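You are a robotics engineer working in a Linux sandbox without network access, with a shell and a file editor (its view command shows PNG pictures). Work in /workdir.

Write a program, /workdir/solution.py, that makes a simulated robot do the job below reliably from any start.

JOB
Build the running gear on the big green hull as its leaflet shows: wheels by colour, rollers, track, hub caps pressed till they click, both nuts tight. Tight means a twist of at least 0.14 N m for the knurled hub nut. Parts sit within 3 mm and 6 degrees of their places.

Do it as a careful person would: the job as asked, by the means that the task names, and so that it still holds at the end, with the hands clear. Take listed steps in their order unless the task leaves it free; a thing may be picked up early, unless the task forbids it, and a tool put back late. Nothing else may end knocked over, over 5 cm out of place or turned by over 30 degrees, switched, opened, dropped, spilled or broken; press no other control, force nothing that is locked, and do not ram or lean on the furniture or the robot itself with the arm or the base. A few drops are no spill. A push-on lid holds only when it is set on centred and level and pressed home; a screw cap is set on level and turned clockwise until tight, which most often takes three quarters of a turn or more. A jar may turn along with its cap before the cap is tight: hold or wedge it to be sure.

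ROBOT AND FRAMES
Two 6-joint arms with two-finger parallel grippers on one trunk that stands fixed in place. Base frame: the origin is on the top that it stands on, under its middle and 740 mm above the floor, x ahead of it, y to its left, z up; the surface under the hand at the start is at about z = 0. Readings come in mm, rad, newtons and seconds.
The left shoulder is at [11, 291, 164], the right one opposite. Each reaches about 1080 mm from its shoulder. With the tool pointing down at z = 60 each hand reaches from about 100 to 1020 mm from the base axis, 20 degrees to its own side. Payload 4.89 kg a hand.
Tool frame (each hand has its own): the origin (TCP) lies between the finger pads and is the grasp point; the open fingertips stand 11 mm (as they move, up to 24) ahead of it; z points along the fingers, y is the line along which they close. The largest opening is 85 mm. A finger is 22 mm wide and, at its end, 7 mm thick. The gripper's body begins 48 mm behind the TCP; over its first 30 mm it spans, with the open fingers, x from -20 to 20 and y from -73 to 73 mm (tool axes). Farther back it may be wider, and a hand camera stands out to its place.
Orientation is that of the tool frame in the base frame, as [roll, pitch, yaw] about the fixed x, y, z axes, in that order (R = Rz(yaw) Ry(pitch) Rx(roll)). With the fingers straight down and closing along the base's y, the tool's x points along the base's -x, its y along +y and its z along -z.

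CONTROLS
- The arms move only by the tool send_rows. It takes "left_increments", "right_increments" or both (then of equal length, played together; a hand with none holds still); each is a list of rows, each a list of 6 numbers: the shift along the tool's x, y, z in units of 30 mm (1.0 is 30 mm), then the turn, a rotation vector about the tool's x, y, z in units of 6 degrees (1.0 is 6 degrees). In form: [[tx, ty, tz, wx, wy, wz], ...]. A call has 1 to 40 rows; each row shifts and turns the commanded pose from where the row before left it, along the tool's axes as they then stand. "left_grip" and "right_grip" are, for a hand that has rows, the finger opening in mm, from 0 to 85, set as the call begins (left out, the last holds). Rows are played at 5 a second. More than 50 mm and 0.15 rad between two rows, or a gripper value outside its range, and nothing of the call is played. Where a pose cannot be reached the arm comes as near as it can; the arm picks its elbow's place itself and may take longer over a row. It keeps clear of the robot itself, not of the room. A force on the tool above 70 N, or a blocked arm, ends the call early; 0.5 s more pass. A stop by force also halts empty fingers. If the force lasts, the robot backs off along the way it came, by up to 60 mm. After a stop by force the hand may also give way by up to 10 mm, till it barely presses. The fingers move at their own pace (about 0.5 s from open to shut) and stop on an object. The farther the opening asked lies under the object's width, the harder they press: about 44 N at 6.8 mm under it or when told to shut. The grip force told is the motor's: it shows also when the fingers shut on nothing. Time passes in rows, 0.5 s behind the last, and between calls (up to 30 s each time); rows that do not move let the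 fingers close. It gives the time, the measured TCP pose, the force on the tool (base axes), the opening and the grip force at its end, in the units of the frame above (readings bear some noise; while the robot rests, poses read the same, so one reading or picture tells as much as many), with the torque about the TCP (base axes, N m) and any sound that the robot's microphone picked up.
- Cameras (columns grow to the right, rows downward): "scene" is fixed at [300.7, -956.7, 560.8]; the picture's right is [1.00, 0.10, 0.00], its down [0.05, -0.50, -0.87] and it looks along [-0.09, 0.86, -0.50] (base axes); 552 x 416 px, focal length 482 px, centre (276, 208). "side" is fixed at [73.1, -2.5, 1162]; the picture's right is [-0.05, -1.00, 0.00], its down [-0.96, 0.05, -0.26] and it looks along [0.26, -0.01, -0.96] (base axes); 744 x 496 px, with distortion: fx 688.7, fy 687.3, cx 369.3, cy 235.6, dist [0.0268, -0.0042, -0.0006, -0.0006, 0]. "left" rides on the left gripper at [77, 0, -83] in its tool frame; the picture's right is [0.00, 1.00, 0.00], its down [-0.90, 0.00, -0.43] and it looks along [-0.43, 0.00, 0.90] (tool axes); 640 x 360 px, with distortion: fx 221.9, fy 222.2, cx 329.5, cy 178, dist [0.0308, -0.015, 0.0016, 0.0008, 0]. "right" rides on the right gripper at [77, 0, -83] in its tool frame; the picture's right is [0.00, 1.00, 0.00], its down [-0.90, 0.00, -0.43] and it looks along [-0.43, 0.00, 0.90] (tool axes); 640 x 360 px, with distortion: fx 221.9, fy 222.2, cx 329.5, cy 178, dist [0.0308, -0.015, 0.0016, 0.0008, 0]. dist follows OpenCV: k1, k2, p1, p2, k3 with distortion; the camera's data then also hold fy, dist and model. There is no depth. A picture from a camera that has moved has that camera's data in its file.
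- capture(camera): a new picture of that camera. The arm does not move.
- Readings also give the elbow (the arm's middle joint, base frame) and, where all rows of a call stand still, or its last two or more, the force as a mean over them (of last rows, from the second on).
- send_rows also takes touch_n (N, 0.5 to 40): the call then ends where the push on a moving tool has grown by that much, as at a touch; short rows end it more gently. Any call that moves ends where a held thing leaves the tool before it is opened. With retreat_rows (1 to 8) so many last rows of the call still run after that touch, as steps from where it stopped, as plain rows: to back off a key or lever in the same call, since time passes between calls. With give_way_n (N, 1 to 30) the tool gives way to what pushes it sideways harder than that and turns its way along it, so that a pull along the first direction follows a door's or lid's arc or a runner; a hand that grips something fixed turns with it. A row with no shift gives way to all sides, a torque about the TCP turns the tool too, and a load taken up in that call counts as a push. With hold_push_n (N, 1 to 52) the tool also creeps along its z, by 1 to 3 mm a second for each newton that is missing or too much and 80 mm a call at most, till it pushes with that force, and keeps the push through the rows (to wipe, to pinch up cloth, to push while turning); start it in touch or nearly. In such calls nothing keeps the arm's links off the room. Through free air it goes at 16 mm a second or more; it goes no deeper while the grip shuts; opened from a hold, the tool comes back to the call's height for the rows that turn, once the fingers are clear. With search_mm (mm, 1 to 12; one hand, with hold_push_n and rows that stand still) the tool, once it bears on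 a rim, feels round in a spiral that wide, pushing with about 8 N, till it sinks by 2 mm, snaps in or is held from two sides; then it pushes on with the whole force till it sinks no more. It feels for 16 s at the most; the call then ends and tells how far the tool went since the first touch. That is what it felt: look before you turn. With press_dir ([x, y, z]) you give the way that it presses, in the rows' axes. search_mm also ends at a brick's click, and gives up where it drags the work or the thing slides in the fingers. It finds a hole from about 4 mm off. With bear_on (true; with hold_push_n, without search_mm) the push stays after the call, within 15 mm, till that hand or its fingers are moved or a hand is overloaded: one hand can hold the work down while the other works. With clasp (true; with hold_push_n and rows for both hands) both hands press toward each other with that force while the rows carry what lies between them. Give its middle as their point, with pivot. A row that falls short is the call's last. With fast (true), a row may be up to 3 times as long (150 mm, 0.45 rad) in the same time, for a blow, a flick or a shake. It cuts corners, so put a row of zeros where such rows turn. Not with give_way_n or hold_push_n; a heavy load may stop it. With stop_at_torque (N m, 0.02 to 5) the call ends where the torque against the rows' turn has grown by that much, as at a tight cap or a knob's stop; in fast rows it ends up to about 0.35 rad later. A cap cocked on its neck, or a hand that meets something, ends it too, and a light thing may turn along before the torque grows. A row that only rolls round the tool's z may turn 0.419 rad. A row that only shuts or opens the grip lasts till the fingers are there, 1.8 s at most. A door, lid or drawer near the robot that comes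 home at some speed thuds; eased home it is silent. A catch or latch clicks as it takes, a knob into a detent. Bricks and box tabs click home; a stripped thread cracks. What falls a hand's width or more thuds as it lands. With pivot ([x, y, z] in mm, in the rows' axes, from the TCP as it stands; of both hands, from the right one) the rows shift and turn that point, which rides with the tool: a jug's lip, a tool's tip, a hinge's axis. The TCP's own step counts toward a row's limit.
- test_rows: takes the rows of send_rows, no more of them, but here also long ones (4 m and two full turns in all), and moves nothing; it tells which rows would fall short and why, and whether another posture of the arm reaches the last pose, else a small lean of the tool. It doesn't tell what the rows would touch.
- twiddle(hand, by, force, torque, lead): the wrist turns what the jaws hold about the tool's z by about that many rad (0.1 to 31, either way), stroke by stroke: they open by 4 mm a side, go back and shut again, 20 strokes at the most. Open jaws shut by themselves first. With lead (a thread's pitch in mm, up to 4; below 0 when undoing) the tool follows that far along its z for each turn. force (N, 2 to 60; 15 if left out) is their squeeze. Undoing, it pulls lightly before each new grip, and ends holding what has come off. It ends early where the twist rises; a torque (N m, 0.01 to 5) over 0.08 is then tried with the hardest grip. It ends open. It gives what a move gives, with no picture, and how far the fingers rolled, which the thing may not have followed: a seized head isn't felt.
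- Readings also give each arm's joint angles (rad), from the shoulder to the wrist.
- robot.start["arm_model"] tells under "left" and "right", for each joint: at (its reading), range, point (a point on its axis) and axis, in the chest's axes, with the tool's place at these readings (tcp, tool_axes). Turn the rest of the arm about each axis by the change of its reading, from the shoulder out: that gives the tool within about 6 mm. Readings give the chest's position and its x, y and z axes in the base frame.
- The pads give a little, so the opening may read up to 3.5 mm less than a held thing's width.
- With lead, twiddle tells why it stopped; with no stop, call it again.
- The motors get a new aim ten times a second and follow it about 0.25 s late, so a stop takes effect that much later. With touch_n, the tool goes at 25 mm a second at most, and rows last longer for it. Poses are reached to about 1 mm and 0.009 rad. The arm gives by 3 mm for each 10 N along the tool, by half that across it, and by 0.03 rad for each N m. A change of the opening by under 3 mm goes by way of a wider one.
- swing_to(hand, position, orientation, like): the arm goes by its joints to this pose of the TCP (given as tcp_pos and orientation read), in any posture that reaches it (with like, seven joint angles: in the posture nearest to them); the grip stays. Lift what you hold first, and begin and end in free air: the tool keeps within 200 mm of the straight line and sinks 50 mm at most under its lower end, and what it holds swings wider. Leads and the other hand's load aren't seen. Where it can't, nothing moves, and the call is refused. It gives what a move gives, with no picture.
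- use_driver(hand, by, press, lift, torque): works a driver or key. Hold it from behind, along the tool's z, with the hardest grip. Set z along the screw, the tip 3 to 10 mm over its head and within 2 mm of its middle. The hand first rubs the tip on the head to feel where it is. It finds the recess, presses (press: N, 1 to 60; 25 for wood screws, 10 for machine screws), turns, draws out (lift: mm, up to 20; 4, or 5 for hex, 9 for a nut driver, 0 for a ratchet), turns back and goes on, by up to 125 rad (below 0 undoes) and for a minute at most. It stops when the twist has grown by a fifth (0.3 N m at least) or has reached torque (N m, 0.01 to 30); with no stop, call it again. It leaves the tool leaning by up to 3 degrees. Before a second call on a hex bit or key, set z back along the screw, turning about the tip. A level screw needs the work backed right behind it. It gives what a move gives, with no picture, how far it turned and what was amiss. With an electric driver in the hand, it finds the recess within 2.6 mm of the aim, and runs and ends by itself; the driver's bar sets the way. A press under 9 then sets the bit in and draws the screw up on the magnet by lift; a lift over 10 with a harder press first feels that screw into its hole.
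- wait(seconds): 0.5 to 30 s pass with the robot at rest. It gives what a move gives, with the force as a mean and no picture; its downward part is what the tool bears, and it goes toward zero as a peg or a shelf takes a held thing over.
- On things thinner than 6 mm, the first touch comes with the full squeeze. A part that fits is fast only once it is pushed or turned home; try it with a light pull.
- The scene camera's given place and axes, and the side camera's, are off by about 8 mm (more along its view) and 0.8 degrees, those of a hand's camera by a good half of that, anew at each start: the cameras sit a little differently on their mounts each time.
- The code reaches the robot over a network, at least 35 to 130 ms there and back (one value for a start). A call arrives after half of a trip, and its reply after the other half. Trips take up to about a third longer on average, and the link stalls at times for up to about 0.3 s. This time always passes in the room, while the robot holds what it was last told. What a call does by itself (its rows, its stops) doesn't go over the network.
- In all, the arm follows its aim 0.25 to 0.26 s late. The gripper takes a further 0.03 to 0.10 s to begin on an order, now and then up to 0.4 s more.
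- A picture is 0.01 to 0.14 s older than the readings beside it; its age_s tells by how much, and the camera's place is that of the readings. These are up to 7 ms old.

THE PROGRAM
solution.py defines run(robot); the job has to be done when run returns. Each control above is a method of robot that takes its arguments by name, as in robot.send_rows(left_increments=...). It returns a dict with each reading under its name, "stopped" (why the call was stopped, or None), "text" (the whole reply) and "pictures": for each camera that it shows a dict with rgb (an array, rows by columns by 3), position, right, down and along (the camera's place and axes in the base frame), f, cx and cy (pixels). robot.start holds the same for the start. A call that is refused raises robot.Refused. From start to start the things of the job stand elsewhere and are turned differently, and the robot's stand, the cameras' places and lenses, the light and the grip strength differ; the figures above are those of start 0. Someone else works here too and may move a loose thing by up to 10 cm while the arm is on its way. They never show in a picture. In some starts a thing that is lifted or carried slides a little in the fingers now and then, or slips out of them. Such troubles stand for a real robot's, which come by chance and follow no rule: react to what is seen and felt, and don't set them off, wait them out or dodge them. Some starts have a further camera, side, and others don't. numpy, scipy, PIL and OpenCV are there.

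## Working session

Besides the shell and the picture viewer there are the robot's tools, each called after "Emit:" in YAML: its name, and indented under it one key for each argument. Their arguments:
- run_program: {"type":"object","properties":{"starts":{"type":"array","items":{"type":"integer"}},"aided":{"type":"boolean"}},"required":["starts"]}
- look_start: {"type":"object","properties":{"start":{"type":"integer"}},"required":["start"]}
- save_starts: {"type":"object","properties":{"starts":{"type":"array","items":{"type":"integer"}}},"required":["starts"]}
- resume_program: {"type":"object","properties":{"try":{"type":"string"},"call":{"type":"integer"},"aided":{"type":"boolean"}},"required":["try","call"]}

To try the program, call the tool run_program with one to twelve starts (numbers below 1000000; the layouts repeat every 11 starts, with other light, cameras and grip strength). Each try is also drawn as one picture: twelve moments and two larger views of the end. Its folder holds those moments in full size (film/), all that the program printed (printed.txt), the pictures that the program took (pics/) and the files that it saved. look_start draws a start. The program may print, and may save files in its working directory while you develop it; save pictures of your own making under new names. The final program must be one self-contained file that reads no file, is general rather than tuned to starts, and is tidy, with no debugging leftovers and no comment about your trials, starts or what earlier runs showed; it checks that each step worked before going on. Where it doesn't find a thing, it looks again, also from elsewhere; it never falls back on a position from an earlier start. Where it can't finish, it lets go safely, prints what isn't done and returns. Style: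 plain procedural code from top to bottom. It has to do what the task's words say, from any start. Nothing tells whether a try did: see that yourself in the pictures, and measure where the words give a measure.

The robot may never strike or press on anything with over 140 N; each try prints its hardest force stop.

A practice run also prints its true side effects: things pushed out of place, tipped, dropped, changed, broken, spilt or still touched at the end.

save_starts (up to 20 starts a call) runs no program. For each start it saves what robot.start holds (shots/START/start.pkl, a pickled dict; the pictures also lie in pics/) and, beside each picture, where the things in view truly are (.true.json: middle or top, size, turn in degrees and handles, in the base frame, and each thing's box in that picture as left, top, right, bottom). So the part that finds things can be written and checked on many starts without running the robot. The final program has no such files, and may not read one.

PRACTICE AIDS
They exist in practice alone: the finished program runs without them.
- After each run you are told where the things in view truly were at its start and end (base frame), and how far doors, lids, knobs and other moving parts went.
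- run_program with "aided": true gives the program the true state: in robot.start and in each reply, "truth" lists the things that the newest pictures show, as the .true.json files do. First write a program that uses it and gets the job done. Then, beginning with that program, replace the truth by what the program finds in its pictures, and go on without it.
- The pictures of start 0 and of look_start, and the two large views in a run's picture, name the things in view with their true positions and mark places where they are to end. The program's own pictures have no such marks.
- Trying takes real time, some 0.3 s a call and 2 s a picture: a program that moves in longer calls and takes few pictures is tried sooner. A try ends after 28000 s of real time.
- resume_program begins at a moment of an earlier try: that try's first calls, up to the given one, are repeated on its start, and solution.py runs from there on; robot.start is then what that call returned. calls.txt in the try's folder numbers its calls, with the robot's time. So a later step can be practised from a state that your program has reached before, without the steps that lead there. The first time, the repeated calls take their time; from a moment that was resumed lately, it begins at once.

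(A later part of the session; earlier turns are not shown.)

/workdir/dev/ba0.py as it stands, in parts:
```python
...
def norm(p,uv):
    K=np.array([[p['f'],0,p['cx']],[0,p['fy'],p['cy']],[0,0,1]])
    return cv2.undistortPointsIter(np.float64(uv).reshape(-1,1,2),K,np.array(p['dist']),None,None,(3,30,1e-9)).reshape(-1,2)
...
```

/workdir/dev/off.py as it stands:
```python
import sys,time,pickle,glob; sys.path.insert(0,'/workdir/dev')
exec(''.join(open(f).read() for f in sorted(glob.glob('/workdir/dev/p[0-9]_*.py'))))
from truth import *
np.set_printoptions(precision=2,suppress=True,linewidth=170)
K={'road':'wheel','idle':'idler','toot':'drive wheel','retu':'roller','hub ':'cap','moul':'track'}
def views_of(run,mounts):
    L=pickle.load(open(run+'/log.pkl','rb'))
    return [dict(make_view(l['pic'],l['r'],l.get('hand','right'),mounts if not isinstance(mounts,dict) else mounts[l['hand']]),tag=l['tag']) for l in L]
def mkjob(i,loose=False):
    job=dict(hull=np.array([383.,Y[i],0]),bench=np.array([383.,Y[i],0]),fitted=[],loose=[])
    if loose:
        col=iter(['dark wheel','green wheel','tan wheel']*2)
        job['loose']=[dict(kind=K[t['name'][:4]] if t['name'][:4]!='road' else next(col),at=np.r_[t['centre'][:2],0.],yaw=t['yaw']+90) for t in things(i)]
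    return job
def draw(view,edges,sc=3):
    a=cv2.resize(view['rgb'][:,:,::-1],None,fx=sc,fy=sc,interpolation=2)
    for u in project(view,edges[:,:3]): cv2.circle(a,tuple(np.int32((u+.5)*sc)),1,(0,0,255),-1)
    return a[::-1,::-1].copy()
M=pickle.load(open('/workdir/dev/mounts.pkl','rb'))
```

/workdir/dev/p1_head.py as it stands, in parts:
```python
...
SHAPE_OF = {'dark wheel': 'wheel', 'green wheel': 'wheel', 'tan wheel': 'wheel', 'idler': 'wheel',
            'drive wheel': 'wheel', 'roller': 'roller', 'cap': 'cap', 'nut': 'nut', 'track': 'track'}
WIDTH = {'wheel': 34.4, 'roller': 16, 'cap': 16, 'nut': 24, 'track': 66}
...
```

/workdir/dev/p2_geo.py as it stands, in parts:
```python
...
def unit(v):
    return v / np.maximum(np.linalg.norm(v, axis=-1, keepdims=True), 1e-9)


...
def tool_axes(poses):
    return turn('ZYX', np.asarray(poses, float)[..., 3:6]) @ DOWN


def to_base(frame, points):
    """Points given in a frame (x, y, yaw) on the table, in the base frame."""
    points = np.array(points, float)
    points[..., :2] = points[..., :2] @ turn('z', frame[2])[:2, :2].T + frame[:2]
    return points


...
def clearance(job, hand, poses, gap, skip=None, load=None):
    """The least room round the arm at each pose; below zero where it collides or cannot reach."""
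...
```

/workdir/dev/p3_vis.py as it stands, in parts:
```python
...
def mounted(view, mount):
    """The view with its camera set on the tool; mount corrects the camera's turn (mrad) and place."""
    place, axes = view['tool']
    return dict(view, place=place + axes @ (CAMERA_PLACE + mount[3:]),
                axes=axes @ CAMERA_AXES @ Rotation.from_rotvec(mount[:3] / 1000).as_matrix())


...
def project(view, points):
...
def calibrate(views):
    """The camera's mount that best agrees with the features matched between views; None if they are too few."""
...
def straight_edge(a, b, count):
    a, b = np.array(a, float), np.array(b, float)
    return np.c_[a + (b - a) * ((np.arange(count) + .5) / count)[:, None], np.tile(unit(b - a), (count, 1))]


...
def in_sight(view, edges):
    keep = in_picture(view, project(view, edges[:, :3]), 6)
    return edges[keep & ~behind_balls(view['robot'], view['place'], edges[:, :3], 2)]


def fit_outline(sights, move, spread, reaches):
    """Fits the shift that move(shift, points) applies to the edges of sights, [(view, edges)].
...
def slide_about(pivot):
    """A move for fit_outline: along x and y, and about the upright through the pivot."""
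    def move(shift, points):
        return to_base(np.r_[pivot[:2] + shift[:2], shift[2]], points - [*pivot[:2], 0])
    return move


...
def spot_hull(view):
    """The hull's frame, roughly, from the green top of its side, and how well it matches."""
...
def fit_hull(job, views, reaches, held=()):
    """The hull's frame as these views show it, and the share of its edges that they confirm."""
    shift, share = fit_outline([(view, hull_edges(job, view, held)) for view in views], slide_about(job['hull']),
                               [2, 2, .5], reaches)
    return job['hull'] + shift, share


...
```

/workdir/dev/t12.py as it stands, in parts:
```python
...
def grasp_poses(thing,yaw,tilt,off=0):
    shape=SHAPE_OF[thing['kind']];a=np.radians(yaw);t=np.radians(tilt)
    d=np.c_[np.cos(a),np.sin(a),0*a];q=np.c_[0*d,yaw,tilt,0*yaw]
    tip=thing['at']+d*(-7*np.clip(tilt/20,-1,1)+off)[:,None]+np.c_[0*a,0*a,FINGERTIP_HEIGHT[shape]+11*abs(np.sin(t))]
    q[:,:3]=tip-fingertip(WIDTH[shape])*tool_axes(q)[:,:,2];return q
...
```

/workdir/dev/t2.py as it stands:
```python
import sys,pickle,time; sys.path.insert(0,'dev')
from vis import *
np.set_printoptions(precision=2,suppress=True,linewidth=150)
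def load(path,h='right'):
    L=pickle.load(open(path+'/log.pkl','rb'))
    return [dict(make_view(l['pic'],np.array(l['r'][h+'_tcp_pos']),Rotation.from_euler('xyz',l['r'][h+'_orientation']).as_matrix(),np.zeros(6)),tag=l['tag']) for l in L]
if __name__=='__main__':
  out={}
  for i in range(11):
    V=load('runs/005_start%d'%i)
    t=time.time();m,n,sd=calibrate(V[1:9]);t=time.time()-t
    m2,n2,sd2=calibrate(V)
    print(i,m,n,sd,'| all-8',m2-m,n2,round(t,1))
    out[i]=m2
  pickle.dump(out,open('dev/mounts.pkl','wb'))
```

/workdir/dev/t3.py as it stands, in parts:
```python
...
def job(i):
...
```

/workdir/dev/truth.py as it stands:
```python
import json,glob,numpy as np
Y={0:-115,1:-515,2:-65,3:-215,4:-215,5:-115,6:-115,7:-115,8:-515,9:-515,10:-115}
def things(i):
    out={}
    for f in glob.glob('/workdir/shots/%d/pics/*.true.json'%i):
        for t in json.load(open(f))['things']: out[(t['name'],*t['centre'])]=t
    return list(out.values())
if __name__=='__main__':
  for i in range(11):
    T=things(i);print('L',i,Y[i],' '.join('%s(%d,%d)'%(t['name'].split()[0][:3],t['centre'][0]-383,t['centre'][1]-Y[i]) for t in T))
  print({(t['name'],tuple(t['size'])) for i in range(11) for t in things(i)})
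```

View /workdir/v/a.png

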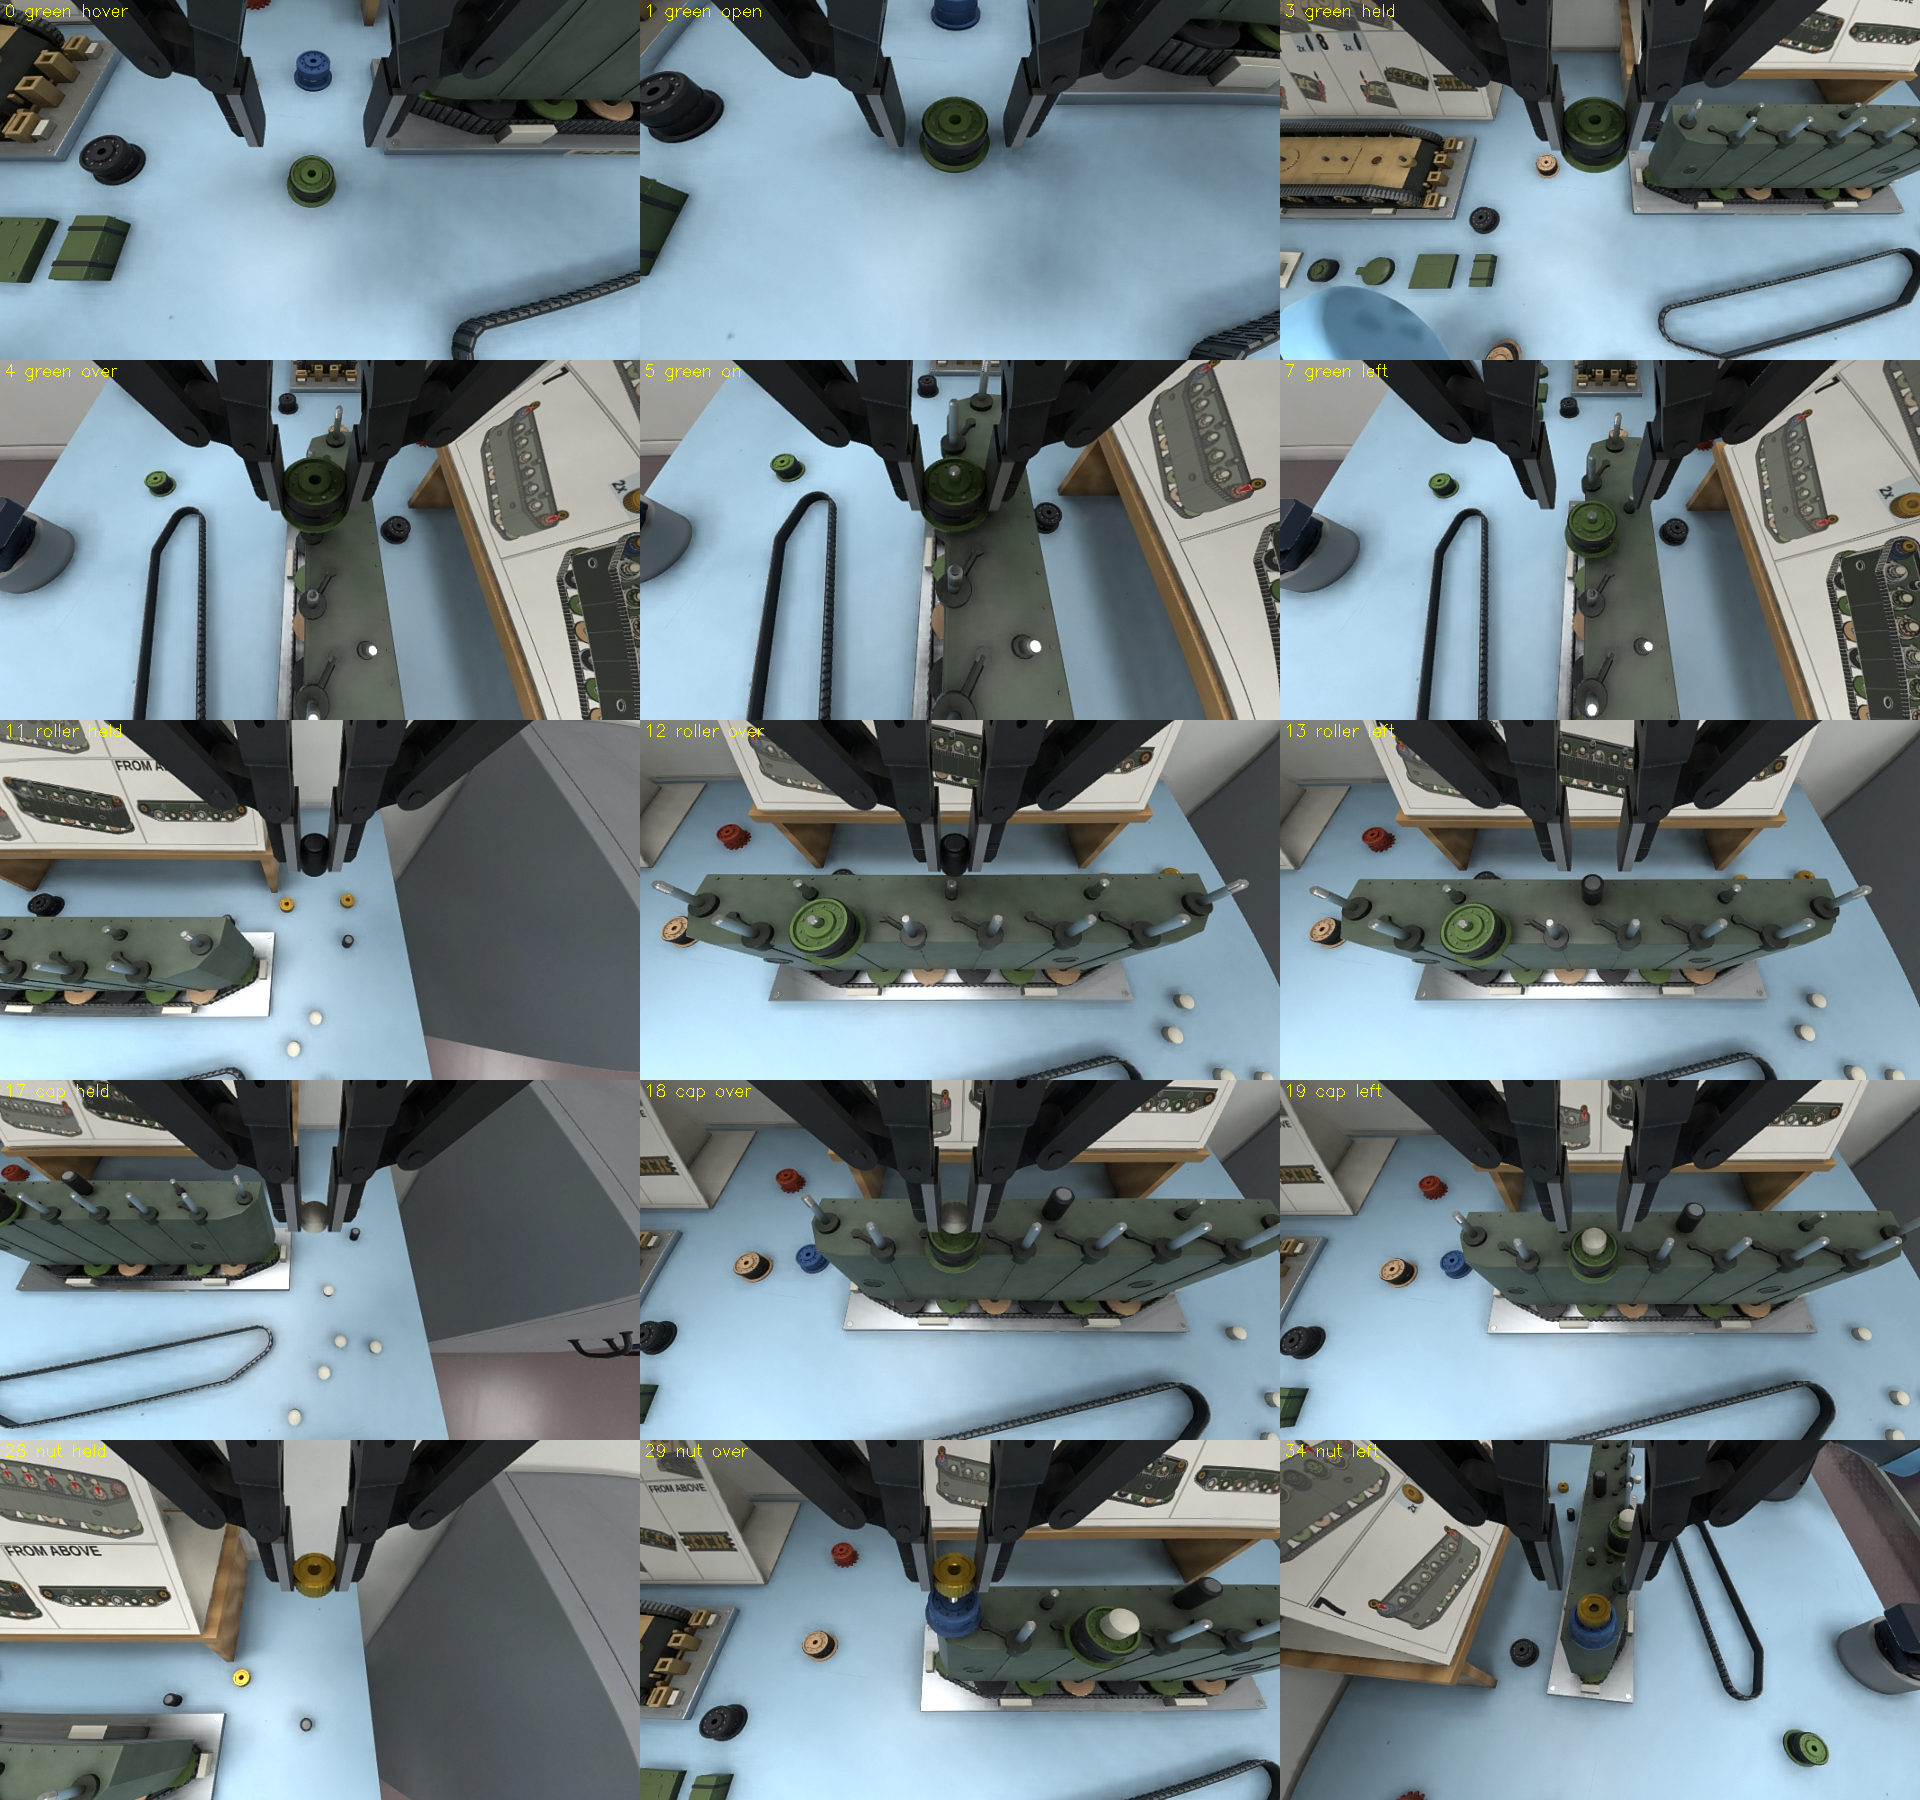

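```bash
cd /workdir
cat > dev/t18.py <<'E'
exec(open('dev/off.py').read())
from multiprocessing import Pool
cv2.setNumThreads(1)
def one(i):
    V=views_of('runs/005_start%d'%i,np.zeros(6));out=''
    t=time.time();m=calibrate([v for v in V if v['tag'] in('centre','cal')]);out+='%d cal %.1fs %s\n'%(i,time.time()-t,m-M[i][1])
    t=time.time();h,s=spot_hull(V[1]);out+='  spot %s %.2f %.1fs\n'%(h-[383,Y[i],0],s,time.time()-t)
    V=[mounted(v,m) for v in V];h,s=spot_hull(V[1]);job=mkjob(i);job['hull']=h
    t=time.time();job['hull'],s=fit_hull(job,V[1:9],(4,2,1.5));out+='  fit %s %.2f %.1fs\n'%(job['hull']-[383,Y[i],0],s,time.time()-t)
    job['hull'],s=fit_hull(job,V[9:12],(2,1.5));out+='  fit %s %.2f\n'%(job['hull']-[383,Y[i],0],s)
    for k in (9,10,11):
        h,s=fit_hull(job,[V[k]],(2,1.5));out+='  %s %.2f'%(h-job['hull'],s)
    return out
if __name__=='__main__':
    print([v['tag'] for v in views_of('runs/005_start0',np.zeros(6))])
    print('\n'.join(Pool(2).map(one,range(11))))
E
python3 dev/t18.py
```

```text
['over', 'centre', 'cal', 'cal', 'cal', 'cal', 'cal', 'cal', 'cal', 'hull', 'hull', 'hull', 'env', 'env', 'env', 'env', 'env', 'env', 'leaf']
0 cal 1.9s [-1.19  5.13 -1.48  0.36 -1.55 -0.44]
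  spot [ 0. -1.  0.] 0.58 0.3s
  fit [-0.07 -0.59  0.15] 0.73 0.5s
  fit [ 0.03 -0.86  0.03] 0.66
  [-0.36 -0.04  0.14] 0.73  [-0.1   0.06  0.06] 0.71  [0.45 0.09 0.07] 0.72
1 cal 2.4s [-1.01  3.44 -0.36  0.47 -1.03 -0.02]
  spot [ 3. -3.  0.] 0.52 0.3s
  fit [-0.27 -0.14  0.04] 0.71 0.4s
  fit [-0.26 -0.4  -0.01] 0.60
  [-0.15 -0.17  0.07] 0.69  [ 0.08 -0.03  0.01] 0.58  [-0.08  0.11 -0.09] 0.64
2 cal 1.9s [ 0.16 -2.47 -0.55  0.17  0.82  0.1 ]
  spot [0. 0. 0.] 0.50 0.3s
  fit [ 0.05  0.39 -0.1 ] 0.74 0.5s
  fit [0.02 0.68 0.  ] 0.72
  [ 0.16 -0.24  0.04] 0.67  [-0.03 -0.02 -0.01] 0.71  [-0.11  0.08 -0.06] 0.74
3 cal 2.2s [-0.31 -0.99 -0.9   0.2   0.34 -0.29]
  spot [0. 0. 0.] 0.60 0.3s
  fit [-0.07  0.13  0.02] 0.72 0.4s
  fit [ 0.06  0.21 -0.  ] 0.66
  [-0.33 -0.06  0.11] 0.67  [0.13 0.15 0.04] 0.66  [-0.01  0.06 -0.03] 0.72
4 cal 1.9s [ 0.58  1.81  0.07 -0.32 -0.53 -0.07]
  spot [3. 0. 0.] 0.52 0.5s
  fit [0.03 0.   0.05] 0.74 0.4s
  fit [ 0.04 -0.07  0.03] 0.70
  [ 0.06 -0.15  0.04] 0.77  [ 0.04 -0.18 -0.02] 0.65  [-0.16  0.15 -0.08] 0.73
5 cal 1.6s [ 0.95 -0.69  0.29 -0.33  0.2  -0.22]
  spot [-3.  2.  0.] 0.51 0.3s
  fit [ 0.16  0.01 -0.04] 0.77 0.4s
  fit [ 0.36 -0.05 -0.02] 0.70
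  [-0.11 -0.2   0.04] 0.65  [0.05 0.14 0.03] 0.67  [ 0.03  0.11 -0.03] 0.79
6 cal 2.4s [-1.26 -2.35 -0.31  0.6   0.71  0.02]
  spot [0. 8. 0.] 0.55 0.3s
  fit [-0.63  0.25 -0.08] 0.66 0.5s
  fit [-0.53  0.46 -0.01] 0.61
  [-0.37 -0.28  0.13] 0.63  [-0.01  0.41  0.08] 0.65  [0.12 0.05 0.01] 0.67
7 cal 2.0s [ 0.06  2.35 -0.94 -0.16 -0.67  0.44]
  spot [0. 2. 0.] 0.54 0.3s
  fit [ 0.1  -0.2   0.04] 0.71 0.4s
  fit [ 0.07 -0.47  0.04] 0.69
  [-0.39 -0.12  0.1 ] 0.77  [ 0.11 -0.02  0.06] 0.70  [ 0.05  0.04 -0.01] 0.73
8 cal 2.0s [-1.17  5.98 -0.89  0.21 -1.8   0.28]
  spot [ 3. -3.  0.] 0.55 0.3s
  fit [-0.27 -0.63  0.17] 0.61 0.5s
  fit [-0.53 -1.11 -0.01] 0.63
  [ 0.04 -0.1   0.03] 0.65  [-0.11  0.13 -0.  ] 0.58  [-0.05  0.09 -0.09] 0.64
9 cal 1.6s [ 0.02 -4.02  1.36 -0.06  1.31  0.5 ]
  spot [-3.  0.  0.] 0.55 0.3s
  fit [-0.12  0.68 -0.19] 0.69 0.4s
  fit [-0.25  0.93 -0.07] 0.68
  [ 0.29  0.   -0.02] 0.72  [-0.18  0.34 -0.01] 0.65  [-0.11 -0.01 -0.1 ] 0.71
10 cal 2.2s [ 1.21  0.12  0.01 -0.59 -0.01 -0.03]
  spot [0. 5. 0.] 0.49 0.3s
  fit [ 0.09  0.   -0.02] 0.69 0.4s
  fit [ 0.37  0.05 -0.05] 0.59
  [-0.34 -0.41  0.15] 0.62  [0.12 0.31 0.02] 0.63  [-0.12  0.12 -0.07] 0.67
```

```bash
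cd /workdir && cat dev/t3.py; cat > dev/t18.py <<'E'
exec(open('dev/off.py').read())
from multiprocessing import Pool
cv2.setNumThreads(1)
def one(i):
    V0=views_of('runs/005_start%d'%i,np.zeros(6));out='%d'%i
    for sel in (None,range(1,9),range(1,12),range(0,18)):
        t=time.time();m=calibrate([V0[k] for k in sel]) if sel else M[i][1];t=time.time()-t
        V=[mounted(v,m) for v in V0];job=mkjob(i)
        h,s=fit_hull(job,V[9:12],(2,1.5,1.5));out+=' | %s %.0fs %s'%((m-M[i][1])[[1,4]],t,(h-job['hull'])[:2])
    return out
if __name__=='__main__':
    print('\n'.join(Pool(2).map(one,range(11))))
E
python3 dev/t18.py
```

```text
import sys,pickle,time; sys.path.insert(0,'dev')
from t2 import *
from multiprocessing import Pool
Y={0:-115,1:-518,2:-65,3:-215,4:-212,5:-113,6:-110,7:-113,8:-518,9:-515,10:-110}
names='x y yaw ztop far pitch endx endy rollx rolly rpin rcol zcol ly ry'.split()
def outline(x,v):
    hx,hy,yaw,ztop,far,pitch,endx,endy,rollx,rolly,rpin,rcol,zcol,ly,ry=x
    R=turn('z',yaw);o=np.array([hx,hy,0]);cam=(v['P']-o)@R
    parts=[line([far,-180,ztop],[far,180,ztop],40),line([far-2,ly+.2,ztop],[27,ly+1.8,ztop],6),line([27,-ry+1.2,ztop],[far-2,-ry,ztop],6)]
    pins=[(0,pitch*k,176,1) for k in np.arange(-2.5,3)]+[(endx,endy*k,168,1) for k in (-1,1)]+[(rollx,rolly*k,162,0) for k in (-1,0,1)]
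    for px,py,top,col in pins:
        d=np.array([px,py,0])-cam;a=np.arctan2(d[1],d[0]);n=np.array([-np.sin(a),np.cos(a),0])*rpin
        parts+=[line(n*k+[px,py,154],n*k+[px,py,top],6) for k in (-1,1)]
        if col: parts.append(ring([px,py,zcol],rcol,a+np.radians([-100,-80,-60,-40,40,60,80,100])))
    pts=np.vstack([p[0] for p in parts])@R.T+o;al=np.vstack([p[1] for p in parts])@R.T
    uv=project(v,pts);use=np.array([cv2.pointPolygonTest(FINGER_ZONE,tuple(map(float,u)),False)<0 for u in uv]) if 'use' not in v else v['use']
    v['use']=use
    return v,pts,al,0,use
def job(i):
    V=load('runs/005_start%d'%i);m,n,sd=calibrate(V)
    W=[mounted(v,m) for v in V[1:12]]
    x0=np.array([383,Y[i],0,148,48,51,22,174,30.5,102,3,9,150,185,188.5])
    x=fit_edges(W,lambda x,v:outline(np.r_[x,x0[3:]],v),x0[:3],(6,3))[0]
    x,s,seen=fit_edges(W,outline,np.r_[x,x0[3:]],(2,1.5,1.5))
    if i==0:
        im=[]
        for k in (0,1,8,9):
            a=cv2.resize(W[k]['rgb'][:220,:,::-1],None,fx=3,fy=3,interpolation=2)
            for u in project(W[k],outline(x,W[k])[1]): cv2.circle(a,tuple(np.int32((u+.5)*3-.5+.5)),1,(0,0,255),-1)
            im.append(a)
        cv2.imwrite('v/a.png',np.vstack(im))
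    return x,m
if __name__=='__main__':
    print(names);r=Pool(2).map(job,range(11));X=np.array([a[0] for a in r]);print(X);print(X.mean(0),X.std(0))
    pickle.dump(r,open('dev/mounts.pkl','wb'))
0 | [0. 0.] 0s [0.08 0.02] | [ 5.13 -1.55] 2s [ 0.03 -0.86] | [0.08 0.04] 3s [0.01 0.  ] | [ 0.23 -0.04] 5s [ 0.09 -0.02]
1 | [0. 0.] 0s [0.02 0.25] | [ 3.44 -1.03] 2s [-0.26 -0.4 ] | [-0.59  0.23] 4s [-0.05  0.31] | [-0.07  0.05] 8s [-0.14  0.27]
2 | [0. 0.] 0s [0.23 0.4 ] | [-2.47  0.82] 2s [0.02 0.69] | [-1.4   0.47] 3s [0.11 0.54] | [ 0.6  -0.17] 5s [0.13 0.35]
3 | [0. 0.] 0s [0.07 0.08] | [-0.99  0.34] 2s [0.06 0.23] | [-0.25  0.09] 3s [-0.06  0.11] | [ 0.41 -0.13] 8s [0.15 0.  ]
4 | [0. 0.] 0s [-0.2   0.24] | [ 1.81 -0.53] 2s [ 0.04 -0.09] | [ 1.28 -0.37] 4s [0.05 0.03] | [ 0.24 -0.03] 7s [-0.05  0.24]
5 | [0. 0.] 0s [ 0.13 -0.21] | [-0.69  0.2 ] 2s [ 0.36 -0.03] | [-0.67  0.22] 3s [ 0.19 -0.05] | [-0.29  0.11] 6s [ 0.08 -0.12]
6 | [0. 0.] 0s [-0.14  0.03] | [-2.35  0.71] 3s [-0.53  0.47] | [ 0.31 -0.11] 4s [-0.53 -0.05] | [-0.04  0.  ] 8s [-0.4   0.03]
7 | [0. 0.] 0s [ 0.03 -0.07] | [ 2.35 -0.67] 2s [ 0.07 -0.46] | [ 1.47 -0.4 ] 4s [ 0.11 -0.33] | [ 0.65 -0.19] 7s [ 0.19 -0.18]
8 | [0. 0.] 0s [-0.49 -0.04] | [ 5.98 -1.8 ] 3s [-0.53 -1.13] | [ 1.23 -0.33] 6s [-0.52 -0.32] | [-0.18  0.09] 13s [-0.6   0.02]
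9 | [0. 0.] 0s [-0.12  0.18] | [-4.02  1.31] 5s [-0.25  0.94] | [-2.35  0.78] 5s [-0.15  0.68] | [-0.59  0.18] 9s [-0.15  0.29]
10 | [0. 0.] 0s [-0.01  0.09] | [ 0.12 -0.01] 3s [0.37 0.07] | [-0.82  0.27] 8s [0.17 0.27] | [ 0.34 -0.09] 14s [ 0.18 -0.03]
```

```bash
cd /workdir && cat > dev/z.py <<'E'
exec(open('dev/off.py').read())
V=views_of('runs/006_start0',M[0][1]);ims=[]
for k in (1,2,3,4,21,23,9,11,12,15,17,18,26,28,29):
    v=V[k];u=project(v,v['tool'][0][None]+[0,0,-20])[0]
    a=cv2.getRectSubPix(v['rgb'][:,:,::-1].copy(),(96,96),tuple(map(float,np.round(u)+.5)))[::-1,::-1]
    ims.append(cv2.resize(np.uint8(255*np.clip(a/200.,0,1)**.6),None,fx=4,fy=4,interpolation=2))
cv2.imwrite('v/a.png',np.vstack([np.hstack(ims[i:i+5]) for i in (0,5,10)]))
E
python3 dev/z.py
```

```text
(no output)
```

View /workdir/v/a.png

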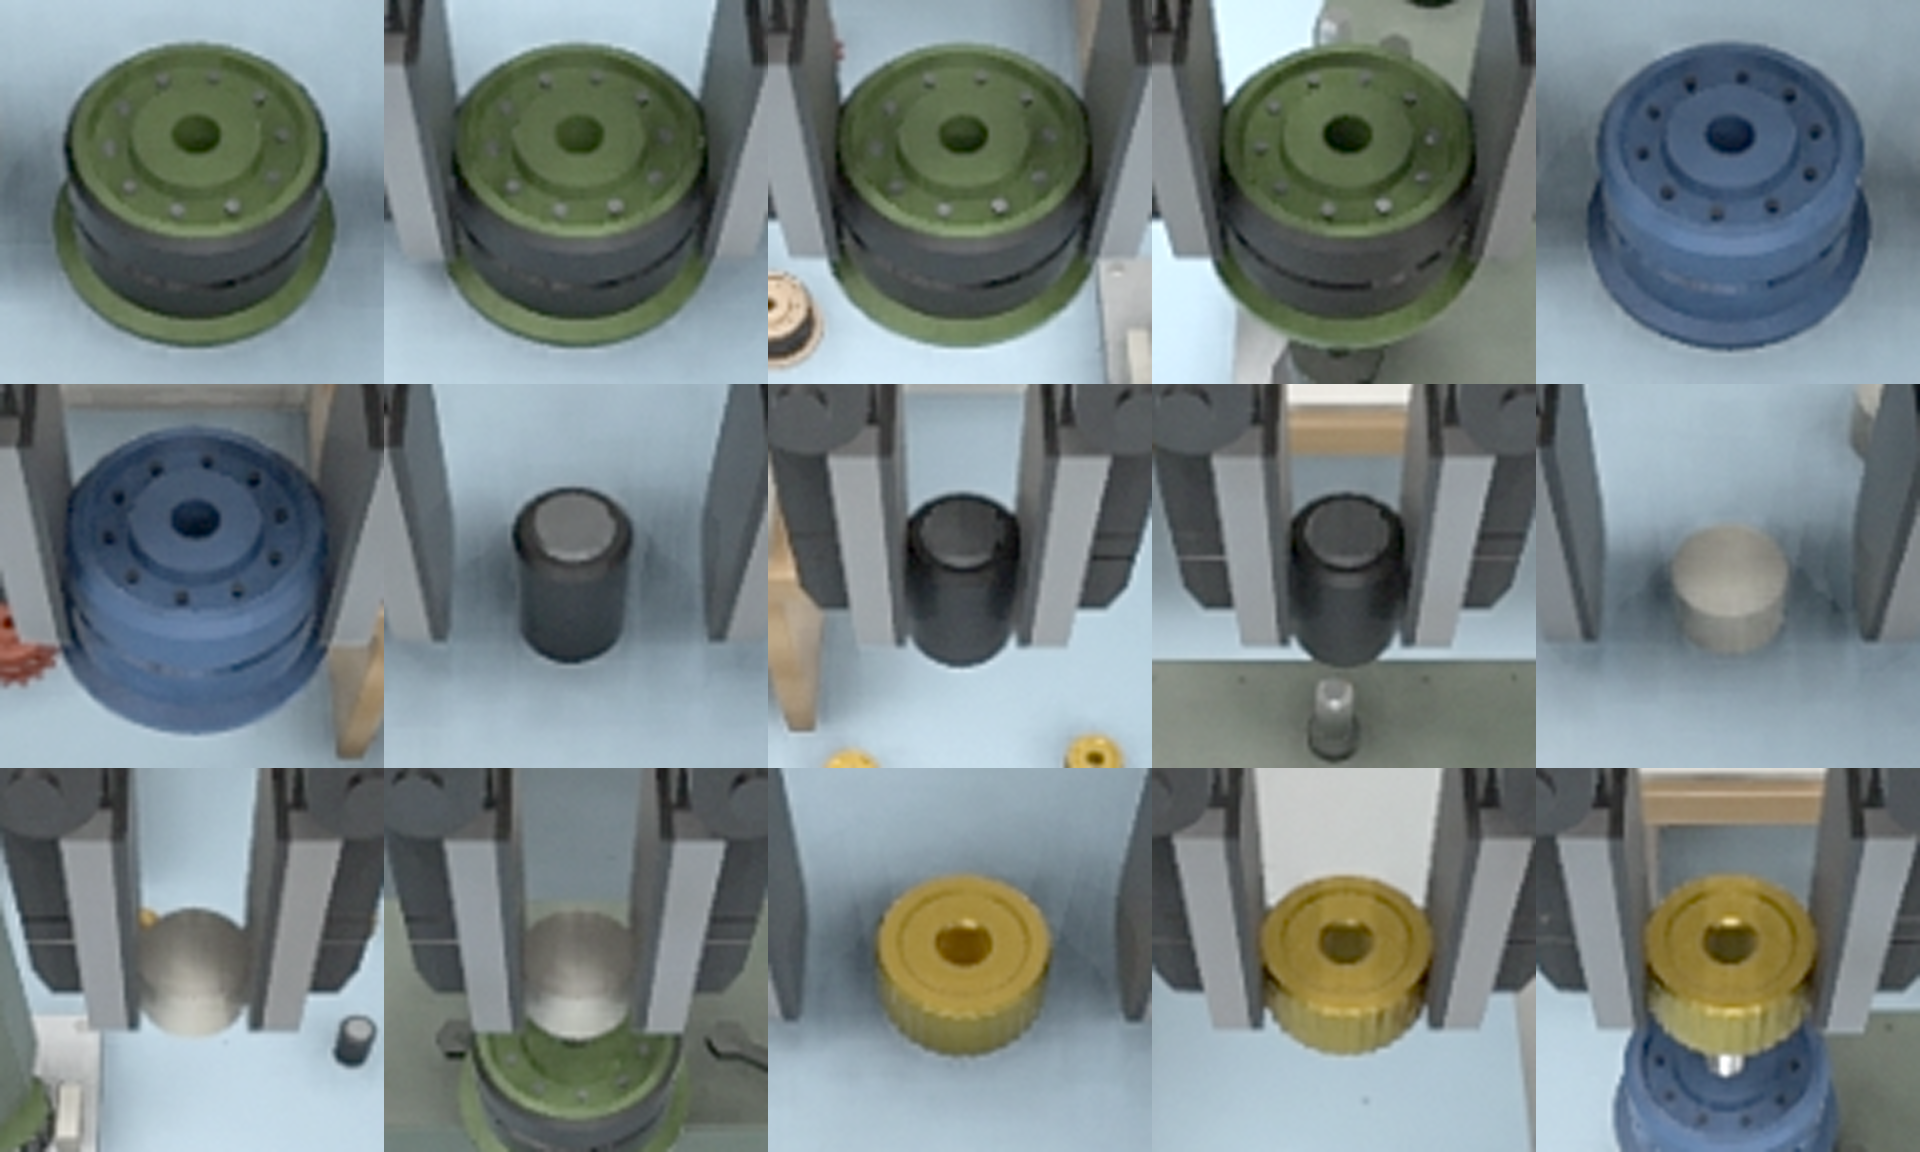

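```bash
cd /workdir && cat dev/e1.py; df -h /workdir | tail -1; du -sh runs; ls runs/009_start0 runs/009_start0/pics | head -30; python3 -c "
import pickle,numpy as np
for i in range(11):
    s=pickle.load(open('shots/%d/start.pkl'%i,'rb'));print(i,s['left_tcp_pos'],s['left_orientation'],s['right_tcp_pos'],s['right_orientation'],list(s['pictures']))
"
```

```text
def run(robot):
    begin(robot);h='right';H=np.array([383,-115.])
    try:
        go('left',(400,250,420),(400,600,420))
        def pick(p,yaw,opening,z,tag):
            go(h,(*now(h)[:2],260,now(h)[3]),(*p,260,yaw),(*p,z+60,yaw),grip=opening,still=2);shot(h,tag+' hover')
            go(h,(*p,z,yaw),step=15,still=2);show(tag+' down',h);settle(h,(*p,z,yaw),2,tag=='green');shot(h,tag+' open')
            grip(h,0,3);show(tag+' shut',h);shot(h,tag+' shut')
            go(h,(*p,260,yaw),still=3);show(tag+' up',h);shot(h,tag+' held')
        def probe(p,yaw,z,depth,off,tag,touch=8):
            g=(*(np.array(p)+off),z,yaw);settle(h,g,3)
            shift(h,(0,0,-depth),int(depth/3),touch_n=touch);show(tag+str(off),h)
        pick((318,162),0,55,29,'green')
        p=H+(0,76.8);go(h,(*p,260,90),(*p,215,90),still=2);shot(h,'green over')
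        for off in ((0,0),(0,.7),(0,1.4),(0,2.1),(1.4,0),(0,3),(0,0)):
            probe(p,90,214,45,off,'wheel')
            if off!=(0,0) or 'first' not in S: shift(h,(0,0,214-now(h)[2]),4);S['first']=1
        shot(h,'green on');grip(h,44,2);shot(h,'green let');shift(h,(0,0,40),3,2);show('released',h);shot(h,'green left')
        pick((433,-383),0,36,31,'roller')
        p=H+(31,0);go(h,(*p,260,0),(*p,215,0),still=2);shot(h,'roller over')
        for off in ((0,1.4),(0,2.8),(0,0)):
            probe(p,0,202,33,off,'roller')
            if off!=(0,0): shift(h,(0,0,202-now(h)[2]),4)
        grip(h,26,2);shift(h,(0,0,40),3,2);show('released',h);shot(h,'roller left')
        pick((312,-361),0,36,27,'cap')
        p=H+(0,76.8);go(h,(*p,260,0),(*p,215,0),still=2);shot(h,'cap over')
        probe(p,0,212,24,(0,0),'cap',4)
        for f in (8,12,16,20,25,30):
            send(h,[[0]*6]*4,hold_push_n=f);show('push%d'%f,h)
        print(S['r']['text'])
        grip(h,26,2);shift(h,(0,0,40),3,2);show('released',h);shot(h,'cap left')
        pick((445,160),0,55,29,'idler')
        p=H+(22,173.5);go(h,(*p,260,60),(*p,215,60),still=2)
        probe(p,60,214,45,(0,0),'idler');grip(h,44,2);shift(h,(0,0,40),3,2);shot(h,'idler left')
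        pick((518,-444),0,44,26,'nut')
        go(h,(*p,260,0),(*p,215,0),still=2);shot(h,'nut over')
        probe(p,0,212,24,(0,0),'nut',4);shot(h,'nut on')
        for i in range(3):
            S['r']=robot.twiddle(hand=h,by=12,force=15,torque=.2,lead=1);print(S['r']['text'][:330]);show('tw',h);shot(h,'nut tw')
        shift(h,(0,0,40),3,2);shot(h,'nut left')
    finally: save()
/dev/vda        252G  1.8G   80G   3% /
289M	runs
runs/009_start0:
calls.txt
film
film.png
log.pkl
pics
printed.txt
solution.py

runs/009_start0/pics:
000_left.json
000_left.png
000_right.json
000_right.png
000_scene.json
000_scene.png
000_side.json
000_side.png
005_right.json
005_right.png
007_right.json
007_right.png
010_right.json
010_right.png
012_right.json
012_right.png
014_right.json
014_right.png
017_right.json
017_right.png
0 [553.9, 86.8, 380.4] [-3.141, 0.0, -3.141] [452.5, -331.9, 375.3] [3.141, 0.0, 3.141] ['scene', 'right', 'left', 'side']
1 [468.6, -75.4, 384.8] [3.142, 0.0, 3.141] [208.0, -911.9, 410.9] [3.141, 0.0, 3.141] ['scene', 'right', 'left', 'side']
2 [467.6, 81.8, 355.6] [3.141, 0.0, -3.142] [560.5, -407.4, 420.6] [-3.14, 0.0, 3.142] ['scene', 'right', 'left', 'side']
3 [388.2, -10.8, 365.7] [3.141, 0.0, 3.141] [350.6, -893.0, 365.3] [3.141, 0.0, -3.142] ['scene', 'right', 'left', 'side']
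4 [474.5, -14.0, 412.1] [3.142, 0.0, 3.141] [206.5, -925.2, 377.4] [-3.142, 0.0, -3.142] ['scene', 'right', 'left', 'side']
5 [388.4, -9.3, 381.2] [-3.141, 0.0, 3.141] [527.6, -425.4, 338.8] [3.141, 0.0, -3.141] ['scene', 'right', 'left', 'side']
6 [554.3, 86.4, 388.5] [-3.142, 0.0, -3.141] [562.4, -414.2, 319.9] [-3.141, 0.0, 3.141] ['scene', 'right', 'left', 'side']
7 [468.8, 74.8, 398.2] [3.142, 0.0, -3.141] [411.4, -381.5, 413.8] [-3.141, 0.001, 3.142] ['scene', 'right', 'left', 'side']
8 [466.8, -86.1, 353.9] [3.141, -0.002, 3.141] [351.4, -501.8, 340.6] [-3.14, 0.001, -3.141] ['scene', 'right', 'left', 'side']
9 [554.0, -88.6, 320.7] [-3.141, 0.0, -3.141] [204.2, -793.3, 416.5] [-3.142, 0.0, 3.141] ['scene', 'right', 'left', 'side']
10 [549.9, 111.5, 338.3] [-3.142, 0.0, 3.142] [494.3, -328.1, 390.8] [3.141, 0.0, -3.142] ['scene', 'right', 'left', 'side']
```

```bash
cd /workdir && cat > dev/t13.py <<'E'
exec(open('dev/t12.py').read().split("if __name__")[0])
from multiprocessing import Pool
def one(a):
    i,p=a;job=mkjob(i);th=min(job['loose'],key=lambda t:np.linalg.norm(t['at'][:2]-[383,Y[i]]-p));shape=SHAPE_OF[th['kind']];out='%d %s %s'%(i,shape,p)
    for hand in ('right','left'):
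        yaw,tilt=(a.ravel() for a in np.meshgrid(np.arange(-180,250,5.)*(1 if hand=='right' else -1),np.r_[np.arange(-50,76,5.)]))
        q=grasp_poses(th,yaw,tilt);gap=WIDTH[shape]+10;c=clearance(job,hand,q,gap,th);res=[]
        for k in np.argsort(-c)[:60]:
            if c[k]<0: break
            z=tool_axes(q[k])[:,2]
            for nm,d in (('up',[0,0,1]),('back',-z),('mix',unit([0,0,1]-z))):
                res.append((round(min(c[k],clearance(job,hand,q[k]+np.arange(10,260,10)[:,None]*np.r_[d,0,0,0],gap,th).min()),1),yaw[k],tilt[k],nm))
        out+='\n   %s %s'%(hand,[tuple(map(lambda x:x if isinstance(x,str) else float(x),r)) for r in sorted(res,reverse=True)[:3]])
    return out
if __name__=='__main__':
    print('\n'.join(Pool(2).map(one,[(0,(124,157)),(0,(97,-138)),(7,(131,164)),(4,(133,-164)),(10,(127,-172)),(2,(112,-197)),(5,(120,-201)),(6,(113,-204)),(9,(295,263))])))
E
time python3 dev/t13.py
```

```text
0 wheel (124, 157)
   right []
   left []
0 roller (97, -138)
   right [(-12.9, -65.0, 65.0, 'back'), (-14.5, -65.0, 70.0, 'mix'), (-16.7, -65.0, 65.0, 'mix')]
   left []
7 wheel (131, 164)
   right []
   left []
4 roller (133, -164)
   right [(-13.8, 130.0, 25.0, 'back'), (-13.8, 125.0, 25.0, 'back'), (-13.8, 120.0, 25.0, 'back')]
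   left [(-13.8, -60.0, -25.0, 'back'), (-15.3, -60.0, -25.0, 'mix'), (-15.7, -55.0, -20.0, 'back')]
10 roller (127, -172)
   right [(-18.9, 110.0, 20.0, 'back'), (-18.9, -70.0, -20.0, 'back'), (-19.6, 125.0, 5.0, 'back')]
   left [(-18.9, 110.0, 20.0, 'back'), (-18.9, -70.0, -20.0, 'back'), (-19.9, 110.0, 20.0, 'mix')]
2 roller (112, -197)
   right [(10.3, 65.0, -45.0, 'mix'), (10.3, 65.0, -45.0, 'back'), (10.3, -115.0, 45.0, 'mix')]
   left [(2.0, 30.0, -10.0, 'up'), (1.9, 35.0, -10.0, 'up'), (1.7, 30.0, -10.0, 'mix')]
5 roller (120, -201)
   right [(11.4, -125.0, 55.0, 'mix'), (11.4, -125.0, 55.0, 'back'), (10.7, -125.0, 50.0, 'mix')]
   left [(3.9, 15.0, -15.0, 'back'), (2.5, 10.0, -15.0, 'mix'), (2.5, 10.0, -15.0, 'back')]
6 roller (113, -204)
   right [(11.5, 60.0, -45.0, 'mix'), (11.5, 60.0, -45.0, 'back'), (11.5, -120.0, 45.0, 'mix')]
   left [(1.2, 5.0, -10.0, 'back'), (0.9, 10.0, -10.0, 'back'), (0.0, -0.0, -10.0, 'mix')]
9 wheel (295, 263)
   right [(12.0, 145.0, 40.0, 'back'), (12.0, -35.0, -40.0, 'back'), (10.4, 140.0, 35.0, 'mix')]
   left [(-7.4, -20.0, -40.0, 'back'), (-7.4, -200.0, 40.0, 'back'), (-9.4, -20.0, -40.0, 'mix')]
real	0m23.422s
user	0m37.998s
sys	0m6.241s
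```

```bash
cd /workdir && cat > dev/t19.py <<'E'
exec(open('dev/off.py').read())
from multiprocessing import Pool
cv2.setNumThreads(1)
def one(i):
    V=views_of('runs/005_start%d'%i,M[i][1]);job=mkjob(i);out=[];ims=[]
    for x,y in ROAD_AXLES+END_AXLES+ROLLER_PINS:
        p=to_base(job['hull'],[x,y]);top=163 if x==31 else 177
        S=[]
        for v in V[2:12]:
            d=p-v['place'][:2];a=np.arctan2(d[1],d[0]);n=np.array([-np.sin(a),np.cos(a)])*2.9
            if np.linalg.norm(d)>50: S.append((v,in_sight(v,np.vstack([straight_edge([*(p+k*n),153.5],[*(p+k*n),top],8) for k in(-1,1)]))))
        sh,s=fit_outline(S,slide_about(np.r_[p,0]),[3,3,.01],(3,2,1.5));out.append(sh[:2])
        if x==31:
            v=V[10-int(np.sign(y))*-1];u=project(v,np.r_[p,156][None])[0]
            a=cv2.getRectSubPix(v['rgb'][:,:,::-1].copy(),(44,44),tuple(map(float,u)))[::-1,::-1]
            ims.append(cv2.resize(np.uint8(255*np.clip(a/200.,0,1)**.6),None,fx=4,fy=4,interpolation=2))
    return np.array(out),np.vstack(ims)
if __name__=='__main__':
    R=Pool(2).map(one,range(11));A=np.array([r[0] for r in R]);np.set_printoptions(precision=1)
    print(A[...,0]);print(A[...,1]);cv2.imwrite('v/a.png',np.hstack([r[1] for r in R]))
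E
python3 dev/t19.py
```

```text
[[-0.  -0.  -0.  -0.1 -0.1 -0.3  0.4  0.1 -0.2  0.8  0.3]
 [ 0.  -0.3 -0.4 -0.1 -0.2  0.1  0.2  0.1 -0.5  0.4 -0.6]
 [ 0.  -0.  -0.6 -0.1 -0.2 -0.1  0.1  0.   0.1  0.4 -0.1]
 [-0.1 -0.1 -0.6 -0.3 -0.1 -1.   0.2  0.  -0.2 -0.2  0.1]
 [-0.2 -0.5 -0.4 -0.5 -0.4 -0.4 -0.2 -0.3 -0.5 -0.2 -0. ]
 [-0.7 -0.1 -0.1 -0.1 -0.1 -1.1  0.1  0.  -0.3  0.1  0.2]
 [-0.3 -0.4 -0.4 -0.7 -1.  -1.1 -0.2  0.1 -0.5  0.4 -0.2]
 [ 0.1 -0.1 -0.2 -0.2 -0.8 -1.   0.1  0.3 -0.4 -0.  -0.1]
 [-0.1 -0.5 -0.9 -0.4 -0.8 -0.7 -0.2 -0.9  0.2 -0.1 -0.4]
 [-0.4 -0.4 -0.2 -1.2 -0.6 -0.3 -0.3 -0.5 -0.4 -0.   0.1]
 [-0.4 -0.2 -0.5 -0.6 -0.4 -0.3  0.2  0.  -0.7  0.  -0.7]]
[[-0.2 -0.   0.3 -0.  -0.2  0.1  1.1 -1.  -2.1 -0.9 -0.4]
 [-0.6 -0.5 -1.3 -0.7 -0.  -1.3  0.9 -1.2 -2.4  1.6  2.5]
 [-0.4  0.2 -1.1  0.6  0.5  0.4 -1.3  0.  -0.2  0.3  0.2]
 [-0.2  0.1 -1.5  0.3  0.3  2.9  0.5  0.6 -0.5  0.1 -0. ]
 [-0.4 -0.6 -0.6  0.9  0.3  0.3  0.6  0.9 -2.2  0.2  0. ]
 [-2.2 -0.3  0.1  0.  -0.3  2.7 -0.4  0.4 -2.5  0.5  0.1]
 [-0.   0.   0.5  0.5  1.1  1.7 -0.1 -1.2 -2.  -0.5  0.4]
 [-0.5 -0.5 -1.   0.4  1.5  4.2 -0.1 -0.8 -2.5  0.8  0.4]
 [ 0.1 -0.5 -2.1 -1.5  0.1  0.3  0.2  1.4 -1.8  0.9  1.9]
 [-0.4 -0.4  1.   1.4  0.6  0.3  0.5  1.5 -2.4  1.3 -0. ]
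 [-0.3  0.4 -0.2  0.4 -0.5 -1.8  1.1 -1.1 -2.1  1.   2.9]]
```

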